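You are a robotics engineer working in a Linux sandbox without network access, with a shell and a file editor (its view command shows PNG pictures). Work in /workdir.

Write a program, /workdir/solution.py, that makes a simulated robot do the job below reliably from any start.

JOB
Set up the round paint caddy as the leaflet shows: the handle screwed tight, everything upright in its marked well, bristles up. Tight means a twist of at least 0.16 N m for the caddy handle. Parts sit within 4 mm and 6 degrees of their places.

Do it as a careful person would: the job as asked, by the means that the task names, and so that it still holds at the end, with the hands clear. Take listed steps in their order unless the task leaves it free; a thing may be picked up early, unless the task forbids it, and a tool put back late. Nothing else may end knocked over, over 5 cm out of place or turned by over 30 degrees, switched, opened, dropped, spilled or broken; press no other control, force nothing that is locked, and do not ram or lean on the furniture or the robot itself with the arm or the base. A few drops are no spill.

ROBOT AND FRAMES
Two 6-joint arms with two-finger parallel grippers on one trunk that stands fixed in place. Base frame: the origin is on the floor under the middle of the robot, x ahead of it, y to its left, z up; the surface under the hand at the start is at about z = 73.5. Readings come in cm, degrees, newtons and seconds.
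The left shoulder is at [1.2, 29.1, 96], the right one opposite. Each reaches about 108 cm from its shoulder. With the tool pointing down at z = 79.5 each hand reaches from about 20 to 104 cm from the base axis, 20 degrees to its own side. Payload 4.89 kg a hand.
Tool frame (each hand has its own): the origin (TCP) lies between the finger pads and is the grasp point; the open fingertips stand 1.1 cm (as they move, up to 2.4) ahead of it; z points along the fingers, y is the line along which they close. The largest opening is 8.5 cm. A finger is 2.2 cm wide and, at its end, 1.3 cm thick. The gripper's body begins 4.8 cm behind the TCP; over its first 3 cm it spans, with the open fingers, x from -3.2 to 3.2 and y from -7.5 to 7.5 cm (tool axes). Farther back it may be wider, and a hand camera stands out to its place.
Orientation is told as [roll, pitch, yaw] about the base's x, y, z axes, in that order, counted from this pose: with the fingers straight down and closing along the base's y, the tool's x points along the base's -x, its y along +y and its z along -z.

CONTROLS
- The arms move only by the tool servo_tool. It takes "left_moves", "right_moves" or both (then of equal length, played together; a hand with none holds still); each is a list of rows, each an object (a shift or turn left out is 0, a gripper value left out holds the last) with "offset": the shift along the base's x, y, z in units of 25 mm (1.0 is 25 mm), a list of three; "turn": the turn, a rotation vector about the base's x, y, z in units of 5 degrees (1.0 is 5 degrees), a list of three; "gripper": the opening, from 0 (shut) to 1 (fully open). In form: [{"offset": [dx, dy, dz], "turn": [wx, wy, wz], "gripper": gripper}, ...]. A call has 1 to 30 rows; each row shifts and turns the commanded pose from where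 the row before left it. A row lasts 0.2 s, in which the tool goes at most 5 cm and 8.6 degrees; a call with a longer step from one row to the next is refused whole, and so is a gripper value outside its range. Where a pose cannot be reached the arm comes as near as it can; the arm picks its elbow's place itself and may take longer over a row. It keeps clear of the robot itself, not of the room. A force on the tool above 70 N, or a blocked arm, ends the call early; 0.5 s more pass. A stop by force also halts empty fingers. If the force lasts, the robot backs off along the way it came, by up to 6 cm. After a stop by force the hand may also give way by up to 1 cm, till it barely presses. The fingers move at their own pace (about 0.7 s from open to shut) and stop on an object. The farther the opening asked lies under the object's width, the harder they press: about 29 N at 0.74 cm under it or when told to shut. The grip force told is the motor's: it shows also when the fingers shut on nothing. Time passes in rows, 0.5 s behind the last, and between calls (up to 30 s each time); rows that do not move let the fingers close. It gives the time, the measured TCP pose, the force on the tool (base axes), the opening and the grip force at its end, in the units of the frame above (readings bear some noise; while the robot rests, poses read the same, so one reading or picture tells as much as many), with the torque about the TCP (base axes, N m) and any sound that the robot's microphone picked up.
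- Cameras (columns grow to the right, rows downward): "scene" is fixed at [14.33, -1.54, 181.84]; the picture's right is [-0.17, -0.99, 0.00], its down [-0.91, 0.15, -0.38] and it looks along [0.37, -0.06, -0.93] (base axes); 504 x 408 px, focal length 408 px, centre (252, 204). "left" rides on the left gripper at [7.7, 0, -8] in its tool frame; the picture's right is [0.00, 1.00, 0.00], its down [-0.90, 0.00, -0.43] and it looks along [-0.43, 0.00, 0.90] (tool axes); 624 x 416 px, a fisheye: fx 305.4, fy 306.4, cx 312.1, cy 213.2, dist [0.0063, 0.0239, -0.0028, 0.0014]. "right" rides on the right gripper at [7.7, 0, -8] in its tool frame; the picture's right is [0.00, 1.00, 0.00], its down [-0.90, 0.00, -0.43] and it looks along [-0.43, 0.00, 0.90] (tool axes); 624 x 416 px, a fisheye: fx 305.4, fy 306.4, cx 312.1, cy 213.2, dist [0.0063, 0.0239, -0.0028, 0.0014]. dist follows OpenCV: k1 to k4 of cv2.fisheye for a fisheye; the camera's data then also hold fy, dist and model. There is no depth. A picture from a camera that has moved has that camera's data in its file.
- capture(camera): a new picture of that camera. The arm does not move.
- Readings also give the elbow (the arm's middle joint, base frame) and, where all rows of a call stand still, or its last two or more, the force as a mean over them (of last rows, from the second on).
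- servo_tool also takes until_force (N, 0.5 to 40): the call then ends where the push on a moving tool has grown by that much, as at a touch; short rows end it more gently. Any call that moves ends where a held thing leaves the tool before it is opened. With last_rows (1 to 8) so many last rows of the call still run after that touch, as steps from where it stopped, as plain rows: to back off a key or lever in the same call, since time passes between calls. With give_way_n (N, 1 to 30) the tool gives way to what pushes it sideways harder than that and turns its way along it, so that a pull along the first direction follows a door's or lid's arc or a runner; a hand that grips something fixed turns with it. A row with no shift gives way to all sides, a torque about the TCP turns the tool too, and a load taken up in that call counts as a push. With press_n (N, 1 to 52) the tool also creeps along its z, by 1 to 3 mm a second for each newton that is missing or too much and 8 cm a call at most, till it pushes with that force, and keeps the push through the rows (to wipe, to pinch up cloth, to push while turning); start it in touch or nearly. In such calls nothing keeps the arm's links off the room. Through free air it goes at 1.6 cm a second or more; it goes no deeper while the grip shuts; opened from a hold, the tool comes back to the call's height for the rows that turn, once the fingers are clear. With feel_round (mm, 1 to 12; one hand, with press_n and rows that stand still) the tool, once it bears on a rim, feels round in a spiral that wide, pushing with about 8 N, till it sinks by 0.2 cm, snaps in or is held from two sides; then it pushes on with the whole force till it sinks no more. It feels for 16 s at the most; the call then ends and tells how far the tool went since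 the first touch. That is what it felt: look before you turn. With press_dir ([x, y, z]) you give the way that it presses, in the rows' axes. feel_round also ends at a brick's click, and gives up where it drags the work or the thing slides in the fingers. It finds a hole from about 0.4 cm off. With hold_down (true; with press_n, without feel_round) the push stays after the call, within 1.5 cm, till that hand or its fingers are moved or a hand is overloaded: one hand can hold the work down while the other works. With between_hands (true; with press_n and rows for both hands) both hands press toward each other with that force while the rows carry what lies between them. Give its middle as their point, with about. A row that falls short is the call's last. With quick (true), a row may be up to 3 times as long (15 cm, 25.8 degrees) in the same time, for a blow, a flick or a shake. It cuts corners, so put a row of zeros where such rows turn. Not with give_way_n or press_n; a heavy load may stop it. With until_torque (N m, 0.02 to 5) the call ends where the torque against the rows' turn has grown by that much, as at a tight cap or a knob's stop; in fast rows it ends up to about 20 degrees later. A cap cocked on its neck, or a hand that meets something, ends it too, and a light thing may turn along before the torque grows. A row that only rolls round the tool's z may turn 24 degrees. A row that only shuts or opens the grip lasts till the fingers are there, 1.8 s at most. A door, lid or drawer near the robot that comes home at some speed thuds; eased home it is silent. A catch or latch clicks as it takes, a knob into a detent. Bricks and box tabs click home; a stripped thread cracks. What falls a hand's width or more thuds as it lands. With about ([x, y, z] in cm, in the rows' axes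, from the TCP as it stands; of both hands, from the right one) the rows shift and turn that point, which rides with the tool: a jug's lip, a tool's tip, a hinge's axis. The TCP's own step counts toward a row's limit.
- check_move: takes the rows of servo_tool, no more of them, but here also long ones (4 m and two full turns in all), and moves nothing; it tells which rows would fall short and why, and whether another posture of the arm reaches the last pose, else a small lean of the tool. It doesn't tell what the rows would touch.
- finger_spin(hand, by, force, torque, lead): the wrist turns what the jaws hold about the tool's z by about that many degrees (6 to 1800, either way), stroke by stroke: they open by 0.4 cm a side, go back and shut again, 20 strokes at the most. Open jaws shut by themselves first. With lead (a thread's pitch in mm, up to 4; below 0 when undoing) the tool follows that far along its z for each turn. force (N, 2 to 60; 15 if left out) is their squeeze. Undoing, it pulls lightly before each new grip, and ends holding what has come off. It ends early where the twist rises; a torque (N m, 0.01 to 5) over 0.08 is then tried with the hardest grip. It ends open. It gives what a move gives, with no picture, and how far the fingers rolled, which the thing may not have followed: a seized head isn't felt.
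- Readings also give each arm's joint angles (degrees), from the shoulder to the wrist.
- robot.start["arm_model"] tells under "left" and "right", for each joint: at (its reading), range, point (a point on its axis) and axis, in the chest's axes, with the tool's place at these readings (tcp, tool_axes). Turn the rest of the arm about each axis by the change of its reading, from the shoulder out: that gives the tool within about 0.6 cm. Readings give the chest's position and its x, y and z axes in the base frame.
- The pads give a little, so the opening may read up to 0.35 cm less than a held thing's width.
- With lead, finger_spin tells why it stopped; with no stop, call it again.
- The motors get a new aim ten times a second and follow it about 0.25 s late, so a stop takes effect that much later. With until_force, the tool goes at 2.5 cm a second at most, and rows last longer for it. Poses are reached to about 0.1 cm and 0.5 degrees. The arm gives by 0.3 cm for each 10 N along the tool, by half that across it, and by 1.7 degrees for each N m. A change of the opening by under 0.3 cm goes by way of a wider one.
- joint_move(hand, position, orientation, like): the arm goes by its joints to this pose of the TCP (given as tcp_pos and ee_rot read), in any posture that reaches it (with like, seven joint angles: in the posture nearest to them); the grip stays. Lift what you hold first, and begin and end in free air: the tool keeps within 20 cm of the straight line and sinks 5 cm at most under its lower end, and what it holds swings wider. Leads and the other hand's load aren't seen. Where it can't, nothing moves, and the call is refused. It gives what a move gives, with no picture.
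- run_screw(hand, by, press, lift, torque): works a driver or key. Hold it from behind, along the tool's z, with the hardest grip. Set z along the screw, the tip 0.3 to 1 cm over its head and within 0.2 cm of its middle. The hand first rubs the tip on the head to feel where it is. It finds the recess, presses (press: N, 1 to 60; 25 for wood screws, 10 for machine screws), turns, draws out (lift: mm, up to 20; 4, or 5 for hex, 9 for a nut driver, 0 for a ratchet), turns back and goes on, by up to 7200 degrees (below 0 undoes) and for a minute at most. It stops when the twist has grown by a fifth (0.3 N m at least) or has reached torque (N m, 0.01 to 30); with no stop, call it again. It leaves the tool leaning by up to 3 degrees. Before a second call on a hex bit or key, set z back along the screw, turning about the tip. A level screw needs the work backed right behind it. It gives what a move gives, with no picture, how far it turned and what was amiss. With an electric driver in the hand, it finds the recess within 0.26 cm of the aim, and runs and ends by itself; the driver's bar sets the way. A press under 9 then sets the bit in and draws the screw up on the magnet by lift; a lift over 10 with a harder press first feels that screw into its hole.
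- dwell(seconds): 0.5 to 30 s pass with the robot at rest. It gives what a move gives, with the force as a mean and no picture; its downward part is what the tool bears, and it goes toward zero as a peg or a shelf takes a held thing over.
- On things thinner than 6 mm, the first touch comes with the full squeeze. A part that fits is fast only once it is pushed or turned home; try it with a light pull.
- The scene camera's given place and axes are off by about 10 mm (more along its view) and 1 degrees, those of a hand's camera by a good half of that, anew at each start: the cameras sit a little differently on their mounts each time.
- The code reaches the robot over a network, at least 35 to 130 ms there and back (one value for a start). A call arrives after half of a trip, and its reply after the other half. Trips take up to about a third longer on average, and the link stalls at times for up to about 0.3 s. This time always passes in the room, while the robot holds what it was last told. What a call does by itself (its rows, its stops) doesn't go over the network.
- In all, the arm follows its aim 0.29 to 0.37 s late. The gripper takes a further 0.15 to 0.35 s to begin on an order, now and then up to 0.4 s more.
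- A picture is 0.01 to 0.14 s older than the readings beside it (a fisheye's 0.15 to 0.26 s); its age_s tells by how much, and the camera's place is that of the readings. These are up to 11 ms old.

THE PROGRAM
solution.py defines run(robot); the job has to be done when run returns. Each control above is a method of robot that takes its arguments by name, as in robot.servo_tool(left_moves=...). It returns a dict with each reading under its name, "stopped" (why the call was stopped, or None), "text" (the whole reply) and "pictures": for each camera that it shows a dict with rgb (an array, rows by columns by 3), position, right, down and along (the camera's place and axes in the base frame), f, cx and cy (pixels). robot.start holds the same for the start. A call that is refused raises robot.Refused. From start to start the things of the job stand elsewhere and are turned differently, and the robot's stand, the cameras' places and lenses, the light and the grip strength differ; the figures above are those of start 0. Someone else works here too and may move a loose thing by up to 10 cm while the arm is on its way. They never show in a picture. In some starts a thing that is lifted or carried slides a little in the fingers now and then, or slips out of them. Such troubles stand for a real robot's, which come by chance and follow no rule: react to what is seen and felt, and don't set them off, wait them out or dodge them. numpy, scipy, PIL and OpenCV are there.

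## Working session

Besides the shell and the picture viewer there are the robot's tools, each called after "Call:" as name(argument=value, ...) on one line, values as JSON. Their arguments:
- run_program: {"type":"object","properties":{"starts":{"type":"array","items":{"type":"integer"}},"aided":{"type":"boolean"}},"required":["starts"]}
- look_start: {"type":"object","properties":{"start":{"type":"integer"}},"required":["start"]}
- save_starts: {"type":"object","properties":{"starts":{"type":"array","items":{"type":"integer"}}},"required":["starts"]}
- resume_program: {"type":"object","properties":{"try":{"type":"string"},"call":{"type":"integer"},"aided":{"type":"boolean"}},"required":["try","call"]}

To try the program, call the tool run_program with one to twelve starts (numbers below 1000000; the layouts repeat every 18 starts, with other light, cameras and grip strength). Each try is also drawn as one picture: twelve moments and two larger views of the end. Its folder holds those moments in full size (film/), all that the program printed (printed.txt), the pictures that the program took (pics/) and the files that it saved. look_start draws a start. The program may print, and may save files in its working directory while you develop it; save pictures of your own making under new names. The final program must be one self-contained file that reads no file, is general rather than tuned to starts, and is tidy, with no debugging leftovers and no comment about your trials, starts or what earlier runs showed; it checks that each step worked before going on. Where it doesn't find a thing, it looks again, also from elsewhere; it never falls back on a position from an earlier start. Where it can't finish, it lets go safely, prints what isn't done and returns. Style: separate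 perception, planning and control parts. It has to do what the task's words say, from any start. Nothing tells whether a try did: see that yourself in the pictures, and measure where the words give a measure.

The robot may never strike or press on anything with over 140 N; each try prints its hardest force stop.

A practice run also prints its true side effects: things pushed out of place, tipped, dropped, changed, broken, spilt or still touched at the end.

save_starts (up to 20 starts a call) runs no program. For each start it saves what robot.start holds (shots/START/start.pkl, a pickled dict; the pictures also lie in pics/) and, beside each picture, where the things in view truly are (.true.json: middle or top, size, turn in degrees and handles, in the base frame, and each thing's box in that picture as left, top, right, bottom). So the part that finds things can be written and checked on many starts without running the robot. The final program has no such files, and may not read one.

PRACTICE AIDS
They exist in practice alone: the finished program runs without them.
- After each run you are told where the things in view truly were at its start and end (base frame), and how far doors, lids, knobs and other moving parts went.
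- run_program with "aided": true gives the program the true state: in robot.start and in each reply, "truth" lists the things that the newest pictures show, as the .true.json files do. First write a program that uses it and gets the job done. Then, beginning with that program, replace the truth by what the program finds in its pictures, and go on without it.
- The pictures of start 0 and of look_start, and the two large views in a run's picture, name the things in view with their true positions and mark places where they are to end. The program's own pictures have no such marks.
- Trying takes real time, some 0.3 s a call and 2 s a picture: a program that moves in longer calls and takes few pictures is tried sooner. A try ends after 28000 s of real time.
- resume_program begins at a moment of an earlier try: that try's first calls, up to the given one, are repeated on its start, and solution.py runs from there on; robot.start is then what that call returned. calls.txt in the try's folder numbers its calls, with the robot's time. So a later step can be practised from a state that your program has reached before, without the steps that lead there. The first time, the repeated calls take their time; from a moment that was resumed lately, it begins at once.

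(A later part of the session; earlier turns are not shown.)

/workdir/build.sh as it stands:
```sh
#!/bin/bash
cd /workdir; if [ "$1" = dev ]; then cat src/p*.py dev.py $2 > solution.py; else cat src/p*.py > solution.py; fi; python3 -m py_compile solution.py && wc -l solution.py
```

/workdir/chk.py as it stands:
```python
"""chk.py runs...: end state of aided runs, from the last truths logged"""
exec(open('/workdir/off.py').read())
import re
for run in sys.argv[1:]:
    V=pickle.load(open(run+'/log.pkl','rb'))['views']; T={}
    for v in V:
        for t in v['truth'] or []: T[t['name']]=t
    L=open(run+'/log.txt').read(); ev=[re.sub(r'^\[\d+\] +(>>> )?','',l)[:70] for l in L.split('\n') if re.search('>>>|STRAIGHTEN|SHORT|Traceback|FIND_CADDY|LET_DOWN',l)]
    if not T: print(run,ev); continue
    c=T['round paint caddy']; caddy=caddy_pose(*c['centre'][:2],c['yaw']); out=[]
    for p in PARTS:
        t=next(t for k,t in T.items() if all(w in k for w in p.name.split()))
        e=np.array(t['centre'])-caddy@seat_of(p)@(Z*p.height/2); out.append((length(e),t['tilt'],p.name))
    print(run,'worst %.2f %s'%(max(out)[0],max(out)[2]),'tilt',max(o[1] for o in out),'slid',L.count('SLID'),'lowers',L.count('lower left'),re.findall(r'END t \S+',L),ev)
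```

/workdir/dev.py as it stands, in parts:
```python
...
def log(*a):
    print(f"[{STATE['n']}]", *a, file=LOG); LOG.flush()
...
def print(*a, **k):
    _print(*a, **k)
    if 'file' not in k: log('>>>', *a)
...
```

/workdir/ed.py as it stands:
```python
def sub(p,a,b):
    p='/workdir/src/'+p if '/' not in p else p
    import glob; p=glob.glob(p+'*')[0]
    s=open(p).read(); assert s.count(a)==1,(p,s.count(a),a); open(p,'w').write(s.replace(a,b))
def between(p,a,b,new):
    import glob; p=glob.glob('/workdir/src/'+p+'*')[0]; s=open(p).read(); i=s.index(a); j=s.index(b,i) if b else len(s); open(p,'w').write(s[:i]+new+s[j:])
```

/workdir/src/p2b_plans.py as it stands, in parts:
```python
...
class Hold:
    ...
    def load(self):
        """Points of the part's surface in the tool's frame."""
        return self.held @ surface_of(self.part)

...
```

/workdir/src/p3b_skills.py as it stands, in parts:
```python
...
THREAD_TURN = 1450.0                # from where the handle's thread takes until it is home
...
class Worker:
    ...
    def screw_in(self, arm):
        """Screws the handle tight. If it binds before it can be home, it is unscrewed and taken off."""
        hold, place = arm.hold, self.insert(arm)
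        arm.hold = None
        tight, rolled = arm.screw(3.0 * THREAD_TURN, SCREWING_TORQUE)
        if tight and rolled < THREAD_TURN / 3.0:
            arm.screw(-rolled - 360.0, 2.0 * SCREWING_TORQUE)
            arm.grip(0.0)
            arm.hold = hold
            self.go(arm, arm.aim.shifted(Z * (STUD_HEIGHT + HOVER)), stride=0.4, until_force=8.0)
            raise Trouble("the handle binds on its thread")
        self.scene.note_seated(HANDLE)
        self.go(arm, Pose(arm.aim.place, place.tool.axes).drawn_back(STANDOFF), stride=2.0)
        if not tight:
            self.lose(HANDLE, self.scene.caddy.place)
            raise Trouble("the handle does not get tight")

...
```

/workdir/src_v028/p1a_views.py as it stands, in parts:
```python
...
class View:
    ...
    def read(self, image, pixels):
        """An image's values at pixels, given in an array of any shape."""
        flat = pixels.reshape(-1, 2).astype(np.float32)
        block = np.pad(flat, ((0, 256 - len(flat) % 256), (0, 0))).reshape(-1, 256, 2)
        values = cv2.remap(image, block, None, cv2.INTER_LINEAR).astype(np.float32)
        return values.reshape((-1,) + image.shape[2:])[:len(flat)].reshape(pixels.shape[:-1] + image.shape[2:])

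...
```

```bash
cd /workdir && python3 - <<'E'
import re,glob,pickle
for f in sorted(glob.glob('runs/02[2-9]*/log.txt')+glob.glob('runs/03*/log.txt')):
    L=open(f).read()
    r=[float(x) for x in re.findall(r"'fingers rolled': ([-\d.]+)",L)]
    V=pickle.load(open(f.replace('log.txt','log.pkl'),'rb'))['views']
    c=[t['yaw'] for v in V for t in v['truth'] or [] if t['name']=='round paint caddy']; h=[t for v in V for t in v['truth'] or [] if t['name']=='caddy handle']
    if c: print(f[5:17],sum(r),'caddy',c[0],c[-1],'handle z',h[-1]['centre'][2],'rel yaw',round((h[-1]['yaw']-c[-1])%360),'L',int(f.split('start')[1].split('/')[0])%18, set(re.findall(r"\['([^']*(?:ound|hear)[^']*)'\]",L)))
E
```

```text
022_start185 1421.0 caddy -90.0 -90.0 handle z 83.5 rel yaw 14 L 5 set()
022_start186 1431.0 caddy -92.0 -92.0 handle z 83.5 rel yaw 131 L 6 set()
022_start188 1432.0 caddy -90.0 -90.0 handle z 83.5 rel yaw 231 L 8 {'heard: thud'}
022_start190 1421.0 caddy 6.0 6.0 handle z 83.5 rel yaw 62 L 10 set()
022_start191 1431.0 caddy -178.0 -178.0 handle z 83.5 rel yaw 289 L 11 {'heard: thud'}
023_start184 1432.0 caddy -90.0 -90.0 handle z 83.5 rel yaw 30 L 4 set()
023_start192 1433.0 caddy 91.0 90.0 handle z 83.5 rel yaw 242 L 12 {'heard: thud'}
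023_start193 1421.0 caddy -93.0 -93.0 handle z 83.5 rel yaw 140 L 13 set()
023_start194 1421.0 caddy -92.0 -92.0 handle z 83.5 rel yaw 202 L 14 set()
023_start196 1430.0 caddy -92.0 -92.0 handle z 83.5 rel yaw 10 L 16 set()
023_start197 1429.0 caddy -90.0 -91.0 handle z 83.5 rel yaw 25 L 17 set()
024_start200 1440.0 caddy -87.0 -87.0 handle z 83.5 rel yaw 216 L 2 set()
024_start201 1443.0 caddy -94.0 -94.0 handle z 83.5 rel yaw 38 L 3 set()
024_start202 1434.0 caddy -90.0 -90.0 handle z 83.5 rel yaw 29 L 4 set()
024_start203 1421.0 caddy -90.0 -90.0 handle z 83.5 rel yaw 15 L 5 set()
024_start204 1434.0 caddy -92.0 -92.0 handle z 83.5 rel yaw 131 L 6 set()
024_start205 1411.0 caddy -90.0 -90.0 handle z 83.5 rel yaw 282 L 7 set()
024_start207 1432.0 caddy 0.0 -2.0 handle z 83.5 rel yaw 151 L 9 set()
025_start208 1421.0 caddy 6.0 5.0 handle z 83.5 rel yaw 77 L 10 set()
025_start209 1434.0 caddy -178.0 -179.0 handle z 83.5 rel yaw 290 L 11 {'heard: thud'}
025_start210 1430.0 caddy 91.0 90.0 handle z 83.5 rel yaw 242 L 12 {'heard: thud'}
025_start211 1423.0 caddy -93.0 -93.0 handle z 83.5 rel yaw 141 L 13 set()
025_start213 1432.0 caddy -90.0 -91.0 handle z 83.5 rel yaw 27 L 15 set()
025_start215 1437.0 caddy -90.0 -90.0 handle z 83.5 rel yaw 25 L 17 set()
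025_start216 1420.0 caddy -90.0 -90.0 handle z 83.5 rel yaw 7 L 0 set()
025_start217 1437.0 caddy -92.0 -92.0 handle z 83.5 rel yaw 196 L 1 set()
026_start211 1432.0 caddy -93.0 -93.0 handle z 83.5 rel yaw 139 L 13 set()
026_start217 1433.0 caddy -92.0 -92.0 handle z 83.5 rel yaw 187 L 1 set()
029_start304 1438.0 caddy -92.0 -92.0 handle z 83.5 rel yaw 7 L 16 set()
029_start306 1424.0 caddy -90.0 -90.0 handle z 83.5 rel yaw 1 L 0 set()
029_start310 1431.0 caddy -90.0 -90.0 handle z 83.5 rel yaw 28 L 4 set()
030_start400 1435.0 caddy -90.0 -90.0 handle z 83.5 rel yaw 28 L 4 set()
030_start401 1421.0 caddy -90.0 -90.0 handle z 83.5 rel yaw 14 L 5 set()
030_start402 1429.0 caddy -92.0 -92.0 handle z 83.5 rel yaw 131 L 6 set()
030_start403 1412.0 caddy -90.0 -90.0 handle z 83.5 rel yaw 280 L 7 set()
030_start404 1436.0 caddy -90.0 -90.0 handle z 83.5 rel yaw 233 L 8 set()
030_start405 1432.0 caddy 0.0 0.0 handle z 83.5 rel yaw 204 L 9 set()
030_start406 1421.0 caddy 6.0 5.0 handle z 83.5 rel yaw 77 L 10 set()
030_start407 1430.0 caddy -178.0 179.0 handle z 83.5 rel yaw 290 L 11 set()
```

```bash
cd /workdir && python3 - <<'E'
from ed import *
sub('p3b','rolled < THREAD_TURN / 3.0','rolled < 0.8 * THREAD_TURN')
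E
./build.sh dev
```

```text
2430 solution.py
```

Call:
run_program(starts=[408,409,410,411,412,413,414,415], aided=true)

```text
start 408: the program ran to its end; ended at 847 s after 431 calls; force stops 0; side effects: none; picture: runs/031_start408/film.png
truly, at the start (base frame, cm): round paint caddy middle [66.1, 9.3, 76.3], turned 91.0 degrees; sealed base coat jar middle [52.1, -9.4, 77.2], turned -78.0 degrees; sealed silver glitter bottle middle [52.0, 38.5, 79.3], turned 71.0 degrees; sealed gold glitter bottle middle [64.1, -28.5, 79.3], turned 172.0 degrees; sealed silver metallic bottle middle [62.3, -10.5, 78.6], turned 57.0 degrees; sealed gold metallic bottle middle [48.9, 23.8, 78.6], turned 155.0 degrees; sealed pearl metallic bottle middle [55.6, 50.0, 78.6], turned -49.0 degrees; sealed flake pot middle [61.2, 43.2, 76.8], turned -161.0 degrees; blue mixing beaker middle [64.6, 33.9, 76.3], turned -19.0 degrees; fine detail brush middle [81.9, -16.7, 75.1], turned -3.0 degrees; narrow chip brush middle [77.4, -16.5, 75.1], turned -3.0 degrees; wide chip brush middle [70.6, -16.1, 75.1], turned -3.0 degrees; caddy handle middle [51.5, -19.1, 79.1], turned -65.0 degrees; little moon picture middle [74.5, -41.5, 79.8], turned -90.0 degrees; brass knob middle [60.0, -39.5, 74.4], turned 90.0 degrees; brass knob middle [53.0, -39.5, 74.4], turned 90.0 degrees
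truly, at the end (base frame, cm): round paint caddy middle [66.1, 9.3, 76.3], turned 91.0 degrees; sealed base coat jar middle [64.8, -0.1, 78.4], turned -71.0 degrees; sealed silver glitter bottle middle [70.6, 1.0, 80.5], turned 84.0 degrees; sealed gold glitter bottle middle [74.3, 4.5, 80.5], turned -158.0 degrees; sealed silver metallic bottle middle [75.5, 9.4, 79.8], turned -2.0 degrees; sealed gold metallic bottle middle [74.2, 14.1, 79.8], turned 126.0 degrees; sealed pearl metallic bottle middle [70.5, 17.6, 79.8], turned -77.0 degrees; sealed flake pot middle [65.2, 18.7, 78.0], turned -171.0 degrees; blue mixing beaker middle [59.8, 16.2, 77.5], turned -36.0 degrees; fine detail brush middle [56.9, 11.7, 83.1], turned -131.0 degrees; narrow chip brush middle [56.8, 7.7, 83.1], turned -80.0 degrees; wide chip brush middle [59.2, 2.8, 83.1], turned 134.0 degrees; caddy handle middle [66.1, 9.3, 83.5], turned -27.0 degrees; easel mast middle [59.0, -50.5, 74.2], turned -90.0 degrees; easel base middle [57.5, -64.0, 76.1], turned -90.0 degrees; easel mast middle [59.0, -45.5, 74.2], turned -90.0 degrees
The caddy is set up.

start 409: the program ran to its end; ended at 932 s after 454 calls; force stops 0; side effects: none; picture: runs/031_start409/film.png
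truly, at the start (base frame, cm): round paint caddy middle [75.6, -4.8, 76.3], turned -93.0 degrees; sealed base coat jar middle [66.3, -24.9, 77.2], turned -173.0 degrees; sealed silver glitter bottle middle [57.9, 10.5, 79.3], turned 13.0 degrees; sealed gold glitter bottle middle [78.6, -46.9, 79.3], turned 128.0 degrees; sealed silver metallic bottle middle [68.8, -32.6, 78.6], turned 124.0 degrees; sealed gold metallic bottle middle [75.1, 31.8, 78.6], turned 95.0 degrees; sealed pearl metallic bottle middle [58.0, 19.2, 78.6], turned 5.0 degrees; sealed flake pot middle [63.9, 20.7, 76.8], turned 172.0 degrees; blue mixing beaker middle [71.7, 15.6, 76.3], turned -157.0 degrees; fine detail brush middle [88.7, -33.1, 75.1], turned 3.0 degrees; narrow chip brush middle [84.2, -33.3, 75.1], turned 3.0 degrees; wide chip brush middle [77.4, -33.6, 75.1], turned 3.0 degrees; caddy handle middle [61.7, -41.6, 79.1], turned 11.0 degrees; brass knob middle [63.0, -54.5, 74.4], turned 90.0 degrees; brass knob middle [70.0, -54.5, 74.4], turned 90.0 degrees; easel mast middle [69.0, -60.5, 74.2], turned -90.0 degrees
truly, at the end (base frame, cm): round paint caddy middle [75.6, -4.8, 76.3], turned -93.0 degrees; sealed base coat jar middle [77.5, 4.4, 78.4], turned -139.0 degrees; sealed silver glitter bottle middle [71.7, 3.7, 80.5], turned 8.0 degrees; sealed gold glitter bottle middle [67.8, 0.3, 80.5], turned 169.0 degrees; sealed silver metallic bottle middle [66.2, -4.4, 79.8], turned -149.0 degrees; sealed gold metallic bottle middle [67.3, -9.2, 79.8], turned 64.0 degrees; sealed pearl metallic bottle middle [70.8, -12.8, 79.8], turned -27.0 degrees; sealed flake pot middle [76.0, -14.2, 78.0], turned 159.0 degrees; blue mixing beaker middle [81.5, -12.0,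 77.5], turned -179.0 degrees; fine detail brush middle [84.5, -7.7, 83.1], turned 86.0 degrees; narrow chip brush middle [84.9, -3.8, 83.1], turned 96.0 degrees; wide chip brush middle [82.8, 1.3, 83.1], turned 130.0 degrees; caddy handle middle [75.6, -4.8, 83.5], turned 48.0 degrees; brass knob middle [63.0, -54.5, 74.4], turned 90.0 degrees; easel mast middle [69.0, -60.5, 74.2], turned -90.0 degrees; brass knob middle [70.0, -54.5, 74.4], turned 90.0 degrees
The caddy is set up.

start 410: the program ran to its end; ended at 1099 s after 566 calls; force stops 0; side effects: none; picture: runs/031_start410/film.png
truly, at the start (base frame, cm): round paint caddy middle [73.1, -0.7, 76.3], turned -92.0 degrees; sealed base coat jar middle [60.5, -19.2, 77.2], turned -94.0 degrees; sealed silver glitter bottle middle [63.5, 30.7, 79.3], turned 118.0 degrees; sealed gold glitter bottle middle [62.5, -37.0, 79.3], turned 5.0 degrees; sealed silver metallic bottle middle [66.3, -29.5, 78.6], turned -8.0 degrees; sealed gold metallic bottle middle [63.8, 46.0, 78.6], turned 150.0 degrees; sealed pearl metallic bottle middle [64.6, 20.0, 78.6], turned -94.0 degrees; sealed flake pot middle [74.6, 17.7, 76.8], turned -24.0 degrees; blue mixing beaker middle [72.5, 32.4, 76.3], turned -91.0 degrees; fine detail brush middle [91.8, -25.3, 75.1], turned 0.0 degrees; narrow chip brush middle [87.3, -25.2, 75.1], turned 0.0 degrees; wide chip brush middle [80.5, -25.2, 75.1], turned 0.0 degrees; caddy handle middle [70.0, -19.9, 79.1], turned 98.0 degrees; brass knob middle [63.0, -49.5, 74.4], turned 90.0 degrees; brass knob middle [70.0, -49.5, 74.4], turned 90.0 degrees; easel mast middle [69.0, -55.5, 74.2], turned -90.0 degrees
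truly, at the end (base frame, cm): round paint caddy middle [73.1, -0.7, 76.3], turned -92.0 degrees; sealed base coat jar middle [74.7, 8.6, 78.4], turned -89.0 degrees; sealed silver glitter bottle middle [69.0, 7.8, 80.5], turned 144.0 degrees; sealed gold glitter bottle middle [65.2, 4.5, 80.5], turned 33.0 degrees; sealed silver metallic bottle middle [63.7, -0.4, 79.8], turned 80.0 degrees; sealed gold metallic bottle middle [64.9, -5.2, 79.8], turned 105.0 degrees; sealed pearl metallic bottle middle [68.3, -8.8, 79.8], turned -124.0 degrees; sealed flake pot middle [73.6, -10.0, 78.0], turned 10.0 degrees; blue mixing beaker middle [79.1, -7.8, 77.5], turned -81.0 degrees; fine detail brush middle [82.0, -3.7, 83.1], turned 42.0 degrees; narrow chip brush middle [82.4, 0.4, 83.1], turned 97.0 degrees; wide chip brush middle [80.2, 5.4, 83.1], turned 131.0 degrees; caddy handle middle [73.1, -0.7, 83.5], turned 112.0 degrees; brass knob middle [63.0, -49.5, 74.4], turned 90.0 degrees; easel mast middle [69.0, -55.5, 74.2], turned -90.0 degrees; easel mast middle [69.0, -60.5, 74.2], turned -90.0 degrees
The caddy is set up.

start 411: the program ran to its end; ended at 1162 s after 568 calls; force stops 0; side effects: none; picture: runs/031_start411/film.png
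truly, at the start (base frame, cm): round paint caddy middle [78.5, -6.0, 76.3], turned -90.0 degrees; sealed base coat jar middle [67.2, -25.5, 77.2], turned 139.0 degrees; sealed silver glitter bottle middle [68.5, 13.4, 79.3], turned -152.0 degrees; sealed gold glitter bottle middle [68.5, -37.2, 79.3], turned -155.0 degrees; sealed silver metallic bottle middle [82.3, -42.8, 78.6], turned -66.0 degrees; sealed gold metallic bottle middle [78.9, 11.5, 78.6], turned 114.0 degrees; sealed pearl metallic bottle middle [64.9, 25.2, 78.6], turned -91.0 degrees; sealed flake pot middle [72.3, 34.8, 76.8], turned -77.0 degrees; blue mixing beaker middle [77.4, 22.2, 76.3], turned -103.0 degrees; fine detail brush middle [97.0, -32.6, 75.1], turned -12.0 degrees; narrow chip brush middle [92.6, -31.6, 75.1], turned -12.0 degrees; wide chip brush middle [85.9, -30.2, 75.1], turned -12.0 degrees; caddy handle middle [66.6, -43.6, 79.1], turned -72.0 degrees; brass knob middle [68.0, -54.5, 74.4], turned 90.0 degrees
truly, at the end (base frame, cm): round paint caddy middle [78.5, -6.0, 76.3], turned -90.0 degrees; sealed base coat jar middle [79.8, 3.2, 78.4], turned 173.0 degrees; sealed silver glitter bottle middle [74.1, 2.3, 80.5], turned -154.0 degrees; sealed gold glitter bottle middle [70.4, -1.2, 80.5], turned -111.0 degrees; sealed silver metallic bottle middle [69.0, -6.1, 79.8], turned 40.0 degrees; sealed gold metallic bottle middle [70.3, -10.8, 79.8], turned 145.0 degrees; sealed pearl metallic bottle middle [74.1, -14.4, 79.8], turned -134.0 degrees; sealed flake pot middle [79.3, -15.5, 78.0], turned -87.0 degrees; blue mixing beaker middle [84.9, -13.0, 77.5], turned -91.0 degrees; fine detail brush middle [87.5, -8.6, 83.1], turned -31.0 degrees; narrow chip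 brush middle [87.7, -4.6, 83.1], turned -81.0 degrees; wide chip brush middle [85.4, 0.4, 83.1], turned 133.0 degrees; caddy handle middle [78.5, -6.0, 83.5], turned -63.0 degrees; brass knob middle [68.0, -54.5, 74.4], turned 90.0 degrees; easel mast middle [74.0, -60.5, 74.2], turned -90.0 degrees; brass knob middle [75.0, -54.5, 74.4], turned 90.0 degrees
Trying again: the narrow brush slipped out of the fingers.
The caddy is set up.

start 412: the program ran to its end; ended at 972 s after 482 calls; force stops 0; side effects: none; picture: runs/031_start412/film.png
truly, at the start (base frame, cm): round paint caddy middle [62.2, 3.8, 76.3], turned -92.0 degrees; sealed base coat jar middle [80.5, -1.7, 77.2], turned 93.0 degrees; sealed silver glitter bottle middle [60.9, 22.8, 79.3], turned -33.0 degrees; sealed gold glitter bottle middle [55.1, -24.4, 79.3], turned -176.0 degrees; sealed silver metallic bottle middle [58.8, -36.8, 78.6], turned -12.0 degrees; sealed gold metallic bottle middle [49.6, 21.7, 78.6], turned -85.0 degrees; sealed pearl metallic bottle middle [60.0, 29.3, 78.6], turned -122.0 degrees; sealed flake pot middle [61.8, 41.1, 76.8], turned 153.0 degrees; blue mixing beaker middle [53.5, 37.8, 76.3], turned 39.0 degrees; fine detail brush middle [74.7, -22.8, 75.1], turned -7.0 degrees; narrow chip brush middle [70.3, -22.3, 75.1], turned -7.0 degrees; wide chip brush middle [63.5, -21.5, 75.1], turned -7.0 degrees; caddy handle middle [55.1, -14.7, 79.1], turned -106.0 degrees; brass knob middle [53.0, -44.5, 74.4], turned 90.0 degrees; brush rest middle [68.4, -21.0, 74.3], turned -97.0 degrees; leaflet middle [78.3, 41.9, 86.8], turned -88.0 degrees
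truly, at the end (base frame, cm): round paint caddy middle [62.2, 3.8, 76.3], turned -93.0 degrees; sealed base coat jar middle [63.9, 13.1, 78.4], turned 127.0 degrees; sealed silver glitter bottle middle [58.2, 12.3, 80.5], turned -68.0 degrees; sealed gold glitter bottle middle [54.4, 8.9, 80.5], turned -149.0 degrees; sealed silver metallic bottle middle [52.8, 4.2, 79.8], turned 92.0 degrees; sealed gold metallic bottle middle [53.9, -0.7, 79.8], turned -102.0 degrees; sealed pearl metallic bottle middle [57.4, -4.2, 79.8], turned -122.0 degrees; sealed flake pot middle [62.6, -5.6, 78.0], turned 125.0 degrees; blue mixing beaker middle [68.2, -3.4, 77.5], turned 19.0 degrees; fine detail brush middle [71.1, 0.8, 83.1], turned 80.0 degrees; narrow chip brush middle [71.5, 4.8, 83.1], turned 96.0 degrees; wide chip brush middle [69.4, 9.9, 83.1], turned -50.0 degrees; caddy handle middle [62.2, 3.8, 83.5], turned -82.0 degrees; brass knob middle [53.0, -44.5, 74.4], turned 90.0 degrees; easel mast middle [59.0, -50.5, 74.2], turned -90.0 degrees; easel mast middle [59.0, -55.5, 74.2], turned -90.0 degrees
Trying again: the fingers did not get hold of the fine brush.
The caddy is set up.

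start 413: the program ran to its end; ended at 1163 s after 619 calls; force stops 0; side effects: none; picture: runs/031_start413/film.png
truly, at the start (base frame, cm): round paint caddy middle [73.5, -11.0, 76.3], turned -90.0 degrees; sealed base coat jar middle [69.8, -35.3, 77.2], turned -69.0 degrees; sealed silver glitter bottle middle [71.4, 30.6, 79.3], turned 135.0 degrees; sealed gold glitter bottle middle [60.8, -34.8, 79.3], turned 90.0 degrees; sealed silver metallic bottle middle [60.0, -50.2, 78.6], turned 138.0 degrees; sealed gold metallic bottle middle [67.5, 7.3, 78.6], turned 127.0 degrees; sealed pearl metallic bottle middle [69.0, 22.7, 78.6], turned -91.0 degrees; sealed flake pot middle [72.9, 16.1, 76.8], turned 15.0 degrees; blue mixing beaker middle [64.0, 16.0, 76.3], turned -160.0 degrees; fine detail brush middle [91.2, -38.0, 75.1], turned -16.0 degrees; narrow chip brush middle [86.9, -36.8, 75.1], turned -16.0 degrees; wide chip brush middle [80.4, -34.9, 75.1], turned -16.0 degrees; caddy handle middle [68.4, -49.4, 79.1], turned -105.0 degrees; brass knob middle [63.0, -59.5, 74.4], turned 90.0 degrees; brass knob middle [70.0, -59.5, 74.4], turned 90.0 degrees; easel mast middle [69.0, -65.5, 74.2], turned -90.0 degrees
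truly, at the end (base frame, cm): round paint caddy middle [73.5, -11.0, 76.3], turned -90.0 degrees; sealed base coat jar middle [74.8, -1.8, 78.4], turned -17.0 degrees; sealed silver glitter bottle middle [69.1, -2.7, 80.5], turned 147.0 degrees; sealed gold glitter bottle middle [65.5, -6.1, 80.5], turned 104.0 degrees; sealed silver metallic bottle middle [64.1, -10.9, 79.8], turned -101.0 degrees; sealed gold metallic bottle middle [65.5, -15.9, 79.8], turned 112.0 degrees; sealed pearl metallic bottle middle [69.1, -19.2, 79.8], turned -119.0 degrees; sealed flake pot middle [74.2, -20.3, 78.0], turned -70.0 degrees; blue mixing beaker middle [79.9, -17.9, 77.5], turned -179.0 degrees; fine detail brush middle [82.6, -13.7, 83.1], turned 36.0 degrees; narrow chip brush middle [82.9, -9.5, 83.1], turned 99.0 degrees; wide chip brush middle [80.3, -4.6, 83.1], turned 133.0 degrees; caddy handle middle [73.5, -11.0, 83.5], turned -67.0 degrees; brass knob middle [63.0, -59.5, 74.4], turned 90.0 degrees; brass knob middle [70.0, -59.5, 74.4], turned 90.0 degrees; easel mast middle [69.0, -65.5, 74.2], turned -90.0 degrees
The caddy is set up.

start 414: the program ran to its end; ended at 982 s after 491 calls; force stops 0; side effects: none; picture: runs/031_start414/film.png
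truly, at the start (base frame, cm): round paint caddy middle [58.5, -6.0, 76.3], turned -90.0 degrees; sealed base coat jar middle [43.1, -26.6, 77.2], turned 142.0 degrees; sealed silver glitter bottle middle [52.8, 27.6, 79.3], turned -42.0 degrees; sealed gold glitter bottle middle [50.8, -46.4, 79.3], turned 131.0 degrees; sealed silver metallic bottle middle [50.5, -24.3, 78.6], turned -87.0 degrees; sealed gold metallic bottle middle [53.1, 11.4, 78.6], turned 113.0 degrees; sealed pearl metallic bottle middle [51.5, 18.2, 78.6], turned 6.0 degrees; sealed flake pot middle [49.0, 40.1, 76.8], turned -11.0 degrees; blue mixing beaker middle [44.5, 18.8, 76.3], turned -174.0 degrees; fine detail brush middle [72.1, -29.3, 75.1], turned 10.0 degrees; narrow chip brush middle [67.7, -30.1, 75.1], turned 10.0 degrees; wide chip brush middle [61.0, -31.3, 75.1], turned 10.0 degrees; caddy handle middle [61.5, -44.3, 79.1], turned -122.0 degrees; little moon picture middle [69.5, -56.5, 79.8], turned -90.0 degrees; brass knob middle [55.0, -54.5, 74.4], turned 90.0 degrees; easel mast middle [54.0, -60.5, 74.2], turned -90.0 degrees
truly, at the end (base frame, cm): round paint caddy middle [58.5, -6.0, 76.3], turned -91.0 degrees; sealed base coat jar middle [59.9, 3.3, 78.4], turned 133.0 degrees; sealed silver glitter bottle middle [54.2, 2.4, 80.5], turned -56.0 degrees; sealed gold glitter bottle middle [50.6, -0.9, 80.5], turned -177.0 degrees; sealed silver metallic bottle middle [49.1, -5.6, 79.8], turned -136.0 degrees; sealed gold metallic bottle middle [50.4, -10.6, 79.8], turned 98.0 degrees; sealed pearl metallic bottle middle [53.9, -14.3, 79.8], turned -54.0 degrees; sealed flake pot middle [59.0, -15.3, 78.0], turned -38.0 degrees; blue mixing beaker middle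 [64.6, -13.2, 77.5], turned 167.0 degrees; fine detail brush middle [67.5, -8.8, 83.1], turned -91.0 degrees; narrow chip brush middle [67.8, -4.7, 83.1], turned -82.0 degrees; wide chip brush middle [65.5, 0.4, 83.1], turned -48.0 degrees; caddy handle middle [58.5, -6.0, 83.5], turned -84.0 degrees; brass knob middle [48.0, -54.5, 74.4], turned 90.0 degrees; brass knob middle [55.0, -54.5, 74.4], turned 90.0 degrees; easel mast middle [54.0, -60.5, 74.2], turned -90.0 degrees
Trying again: the silver metallic slipped out of the fingers.
The caddy is set up.

start 415: the program ran to its end; ended at 1000 s after 505 calls; force stops 0; side effects: none; picture: runs/031_start415/film.png
truly, at the start (base frame, cm): round paint caddy middle [70.0, 10.1, 76.3], turned -92.0 degrees; sealed base coat jar middle [57.9, -11.2, 77.2], turned 10.0 degrees; sealed silver glitter bottle middle [57.5, 33.5, 79.3], turned 127.0 degrees; sealed gold glitter bottle middle [59.0, -21.6, 79.3], turned -149.0 degrees; sealed silver metallic bottle middle [65.4, -31.7, 78.6], turned 179.0 degrees; sealed gold metallic bottle middle [65.0, 47.3, 78.6], turned 63.0 degrees; sealed pearl metallic bottle middle [57.5, 41.2, 78.6], turned -107.0 degrees; sealed flake pot middle [68.6, 32.1, 76.8], turned -98.0 degrees; blue mixing beaker middle [65.3, 57.5, 76.3], turned -167.0 degrees; fine detail brush middle [85.6, -14.6, 75.1], turned -2.0 degrees; narrow chip brush middle [81.1, -14.4, 75.1], turned -2.0 degrees; wide chip brush middle [74.3, -14.1, 75.1], turned -2.0 degrees; caddy handle middle [64.8, -14.9, 79.1], turned 82.0 degrees; brass knob middle [58.0, -39.5, 74.4], turned 90.0 degrees; brass knob middle [65.0, -39.5, 74.4], turned 90.0 degrees; little moon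 picture middle [79.5, -41.5, 79.8], turned -90.0 degrees
truly, at the end (base frame, cm): round paint caddy middle [70.0, 10.1, 76.3], turned -92.0 degrees; sealed base coat jar middle [71.6, 19.3, 78.4], turned 102.0 degrees; sealed silver glitter bottle middle [65.9, 18.5, 80.5], turned 107.0 degrees; sealed gold glitter bottle middle [62.2, 15.3, 80.5], turned -122.0 degrees; sealed silver metallic bottle middle [60.6, 10.4, 79.8], turned -93.0 degrees; sealed gold metallic bottle middle [61.8, 5.6, 79.8], turned 17.0 degrees; sealed pearl metallic bottle middle [65.2, 1.9, 79.8], turned -122.0 degrees; sealed flake pot middle [70.5, 0.7, 78.0], turned -111.0 degrees; blue mixing beaker middle [76.0, 2.8, 77.5], turned 158.0 degrees; fine detail brush middle [79.0, 7.2, 83.1], turned 42.0 degrees; narrow chip brush middle [79.3, 11.3, 83.1], turned 97.0 degrees; wide chip brush middle [77.2, 16.2, 83.1], turned 131.0 degrees; caddy handle middle [70.0, 10.1, 83.5], turned 100.0 degrees; easel base middle [62.5, -64.0, 76.1], turned -90.0 degrees; easel mast middle [64.0, -50.5, 74.2], turned -90.0 degrees; brass knob middle [58.0, -39.5, 74.4], turned 90.0 degrees
Trying again: the base coat jar is not seen where it was.
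The caddy is set up.
```

```bash
cd /workdir && ls && ls runs | tail -30
```

```text
__pycache__
ba.pkl
ba.py
build.sh
chaos.py
chk.py
corners.pkl
dbg.py
dev.py
e1.py
e2.py
e3.py
e4.py
e5.py
ed.py
endchk.py
exp1.py
exp2.py
exp3.py
exp4.py
exp5.py
lay.py
lib0.py
lie.py
mc.py
mc2.py
mkres.py
mont.py
o11.py
off.py
pics
runs
shots
solution.py
src
src_v013
src_v014
src_v022
src_v028
start0
sv.sh
t.py
t2.py
t3.py
th.py
tp.py
v
vz.py
027_start301
027_start302
027_start303
027_start304
027_start305
028_start306
028_start307
028_start308
028_start309
028_start310
028_start311
029_start304
029_start306
029_start310
030_start400
030_start401
030_start402
030_start403
030_start404
030_start405
030_start406
030_start407
031_start408
031_start409
031_start410
031_start411
031_start412
031_start413
031_start414
031_start415
```

```bash
cd /workdir && export OMP_NUM_THREADS=1 OPENBLAS_NUM_THREADS=1 && python3 chk.py runs/031_* 2>&1 | tail -30; wc -l src/*.py; cat build.sh; cat endchk.py
```

```text
runs/031_start408 worst 0.22 gold metallic tilt 1 slid 1 lowers 13 ['END t 846.6'] ['The caddy is set up.']
runs/031_start409 worst 0.16 fine brush tilt 1 slid 0 lowers 12 ['END t 931.8'] ['The caddy is set up.']
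runs/031_start410 worst 0.11 mixing beaker tilt 0 slid 0 lowers 18 ['END t 1099.4'] ['STRAIGHTEN', 'STRAIGHTEN', 'The caddy is set up.']
runs/031_start411 worst 0.15 gold metallic tilt 0 slid 1 lowers 12 ['END t 1162.2'] ['Trying again: the narrow brush slipped out of the fingers.', 'STRAIGHTEN', 'STRAIGHTEN', 'The caddy is set up.']
runs/031_start412 worst 0.16 gold glitter tilt 0 slid 0 lowers 12 ['END t 972.4'] ['Trying again: the fingers did not get hold of the fine brush.', 'The caddy is set up.']
runs/031_start413 worst 0.14 mixing beaker tilt 0 slid 1 lowers 18 ['END t 1163.3'] ['STRAIGHTEN', 'STRAIGHTEN', 'The caddy is set up.']
runs/031_start414 worst 0.24 silver metallic tilt 0 slid 1 lowers 12 ['END t 981.7'] ['Trying again: the silver metallic slipped out of the fingers.', 'The caddy is set up.']
runs/031_start415 worst 0.13 wide brush tilt 0 slid 0 lowers 13 ['END t 1000.3'] ['Trying again: the base coat jar is not seen where it was.', 'STRAIGHTEN', 'The caddy is set up.']
   334 src/p0_base.py
   240 src/p1a_views.py
    44 src/p1b_table.py
   319 src/p1c_parts.py
   322 src/p1d_scene.py
   157 src/p2a_arm.py
   307 src/p2b_plans.py
   115 src/p3a_robot.py
   354 src/p3b_skills.py
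   163 src/p4_job.py
  2355 total
#!/bin/bash
cd /workdir; if [ "$1" = dev ]; then cat src/p*.py dev.py $2 > solution.py; else cat src/p*.py > solution.py; fi; python3 -m py_compile solution.py && wc -l solution.py
import re, sys, numpy as np
W={'base coat jar':(172,78.4),'silver glitter':(208,80.5),'gold glitter':(239,80.5),'silver metallic':(270,79.8),'gold metallic':(301,79.8),'pearl metallic':(332,79.8),'flake pot':(5,78.0),'mixing beaker':(42,77.5),'fine detail':(74,83.1),'narrow chip':(99,83.1),'wide chip':(133,83.1),'caddy handle':(None,83.5)}
for line in open(sys.argv[1]):
    if not line.strip(): continue
    tag,rest=line.split(':',1)
    it={n.strip():(np.array(eval(p)),float(t)) for n,p,t in re.findall(r'([a-z ]+) middle (\[[^\]]+\]), turned (-?[\d.]+)',rest)}
    c,yaw=it['round paint caddy']; errs={}
    for k,(a,z) in W.items():
        p=[v for n,v in it.items() if k in n][0][0]
        e=c[:2] if a is None else c[:2]+9.4*np.array([np.cos(np.radians(yaw+a)),np.sin(np.radians(yaw+a))])
        errs[k]=np.linalg.norm(np.r_[p[:2]-e,p[2]-z])
    w=max(errs,key=errs.get); print(tag,'worst %.2f cm (%s)'%(errs[w],w),' '.join('%.2f'%v for v in errs.values()))
```

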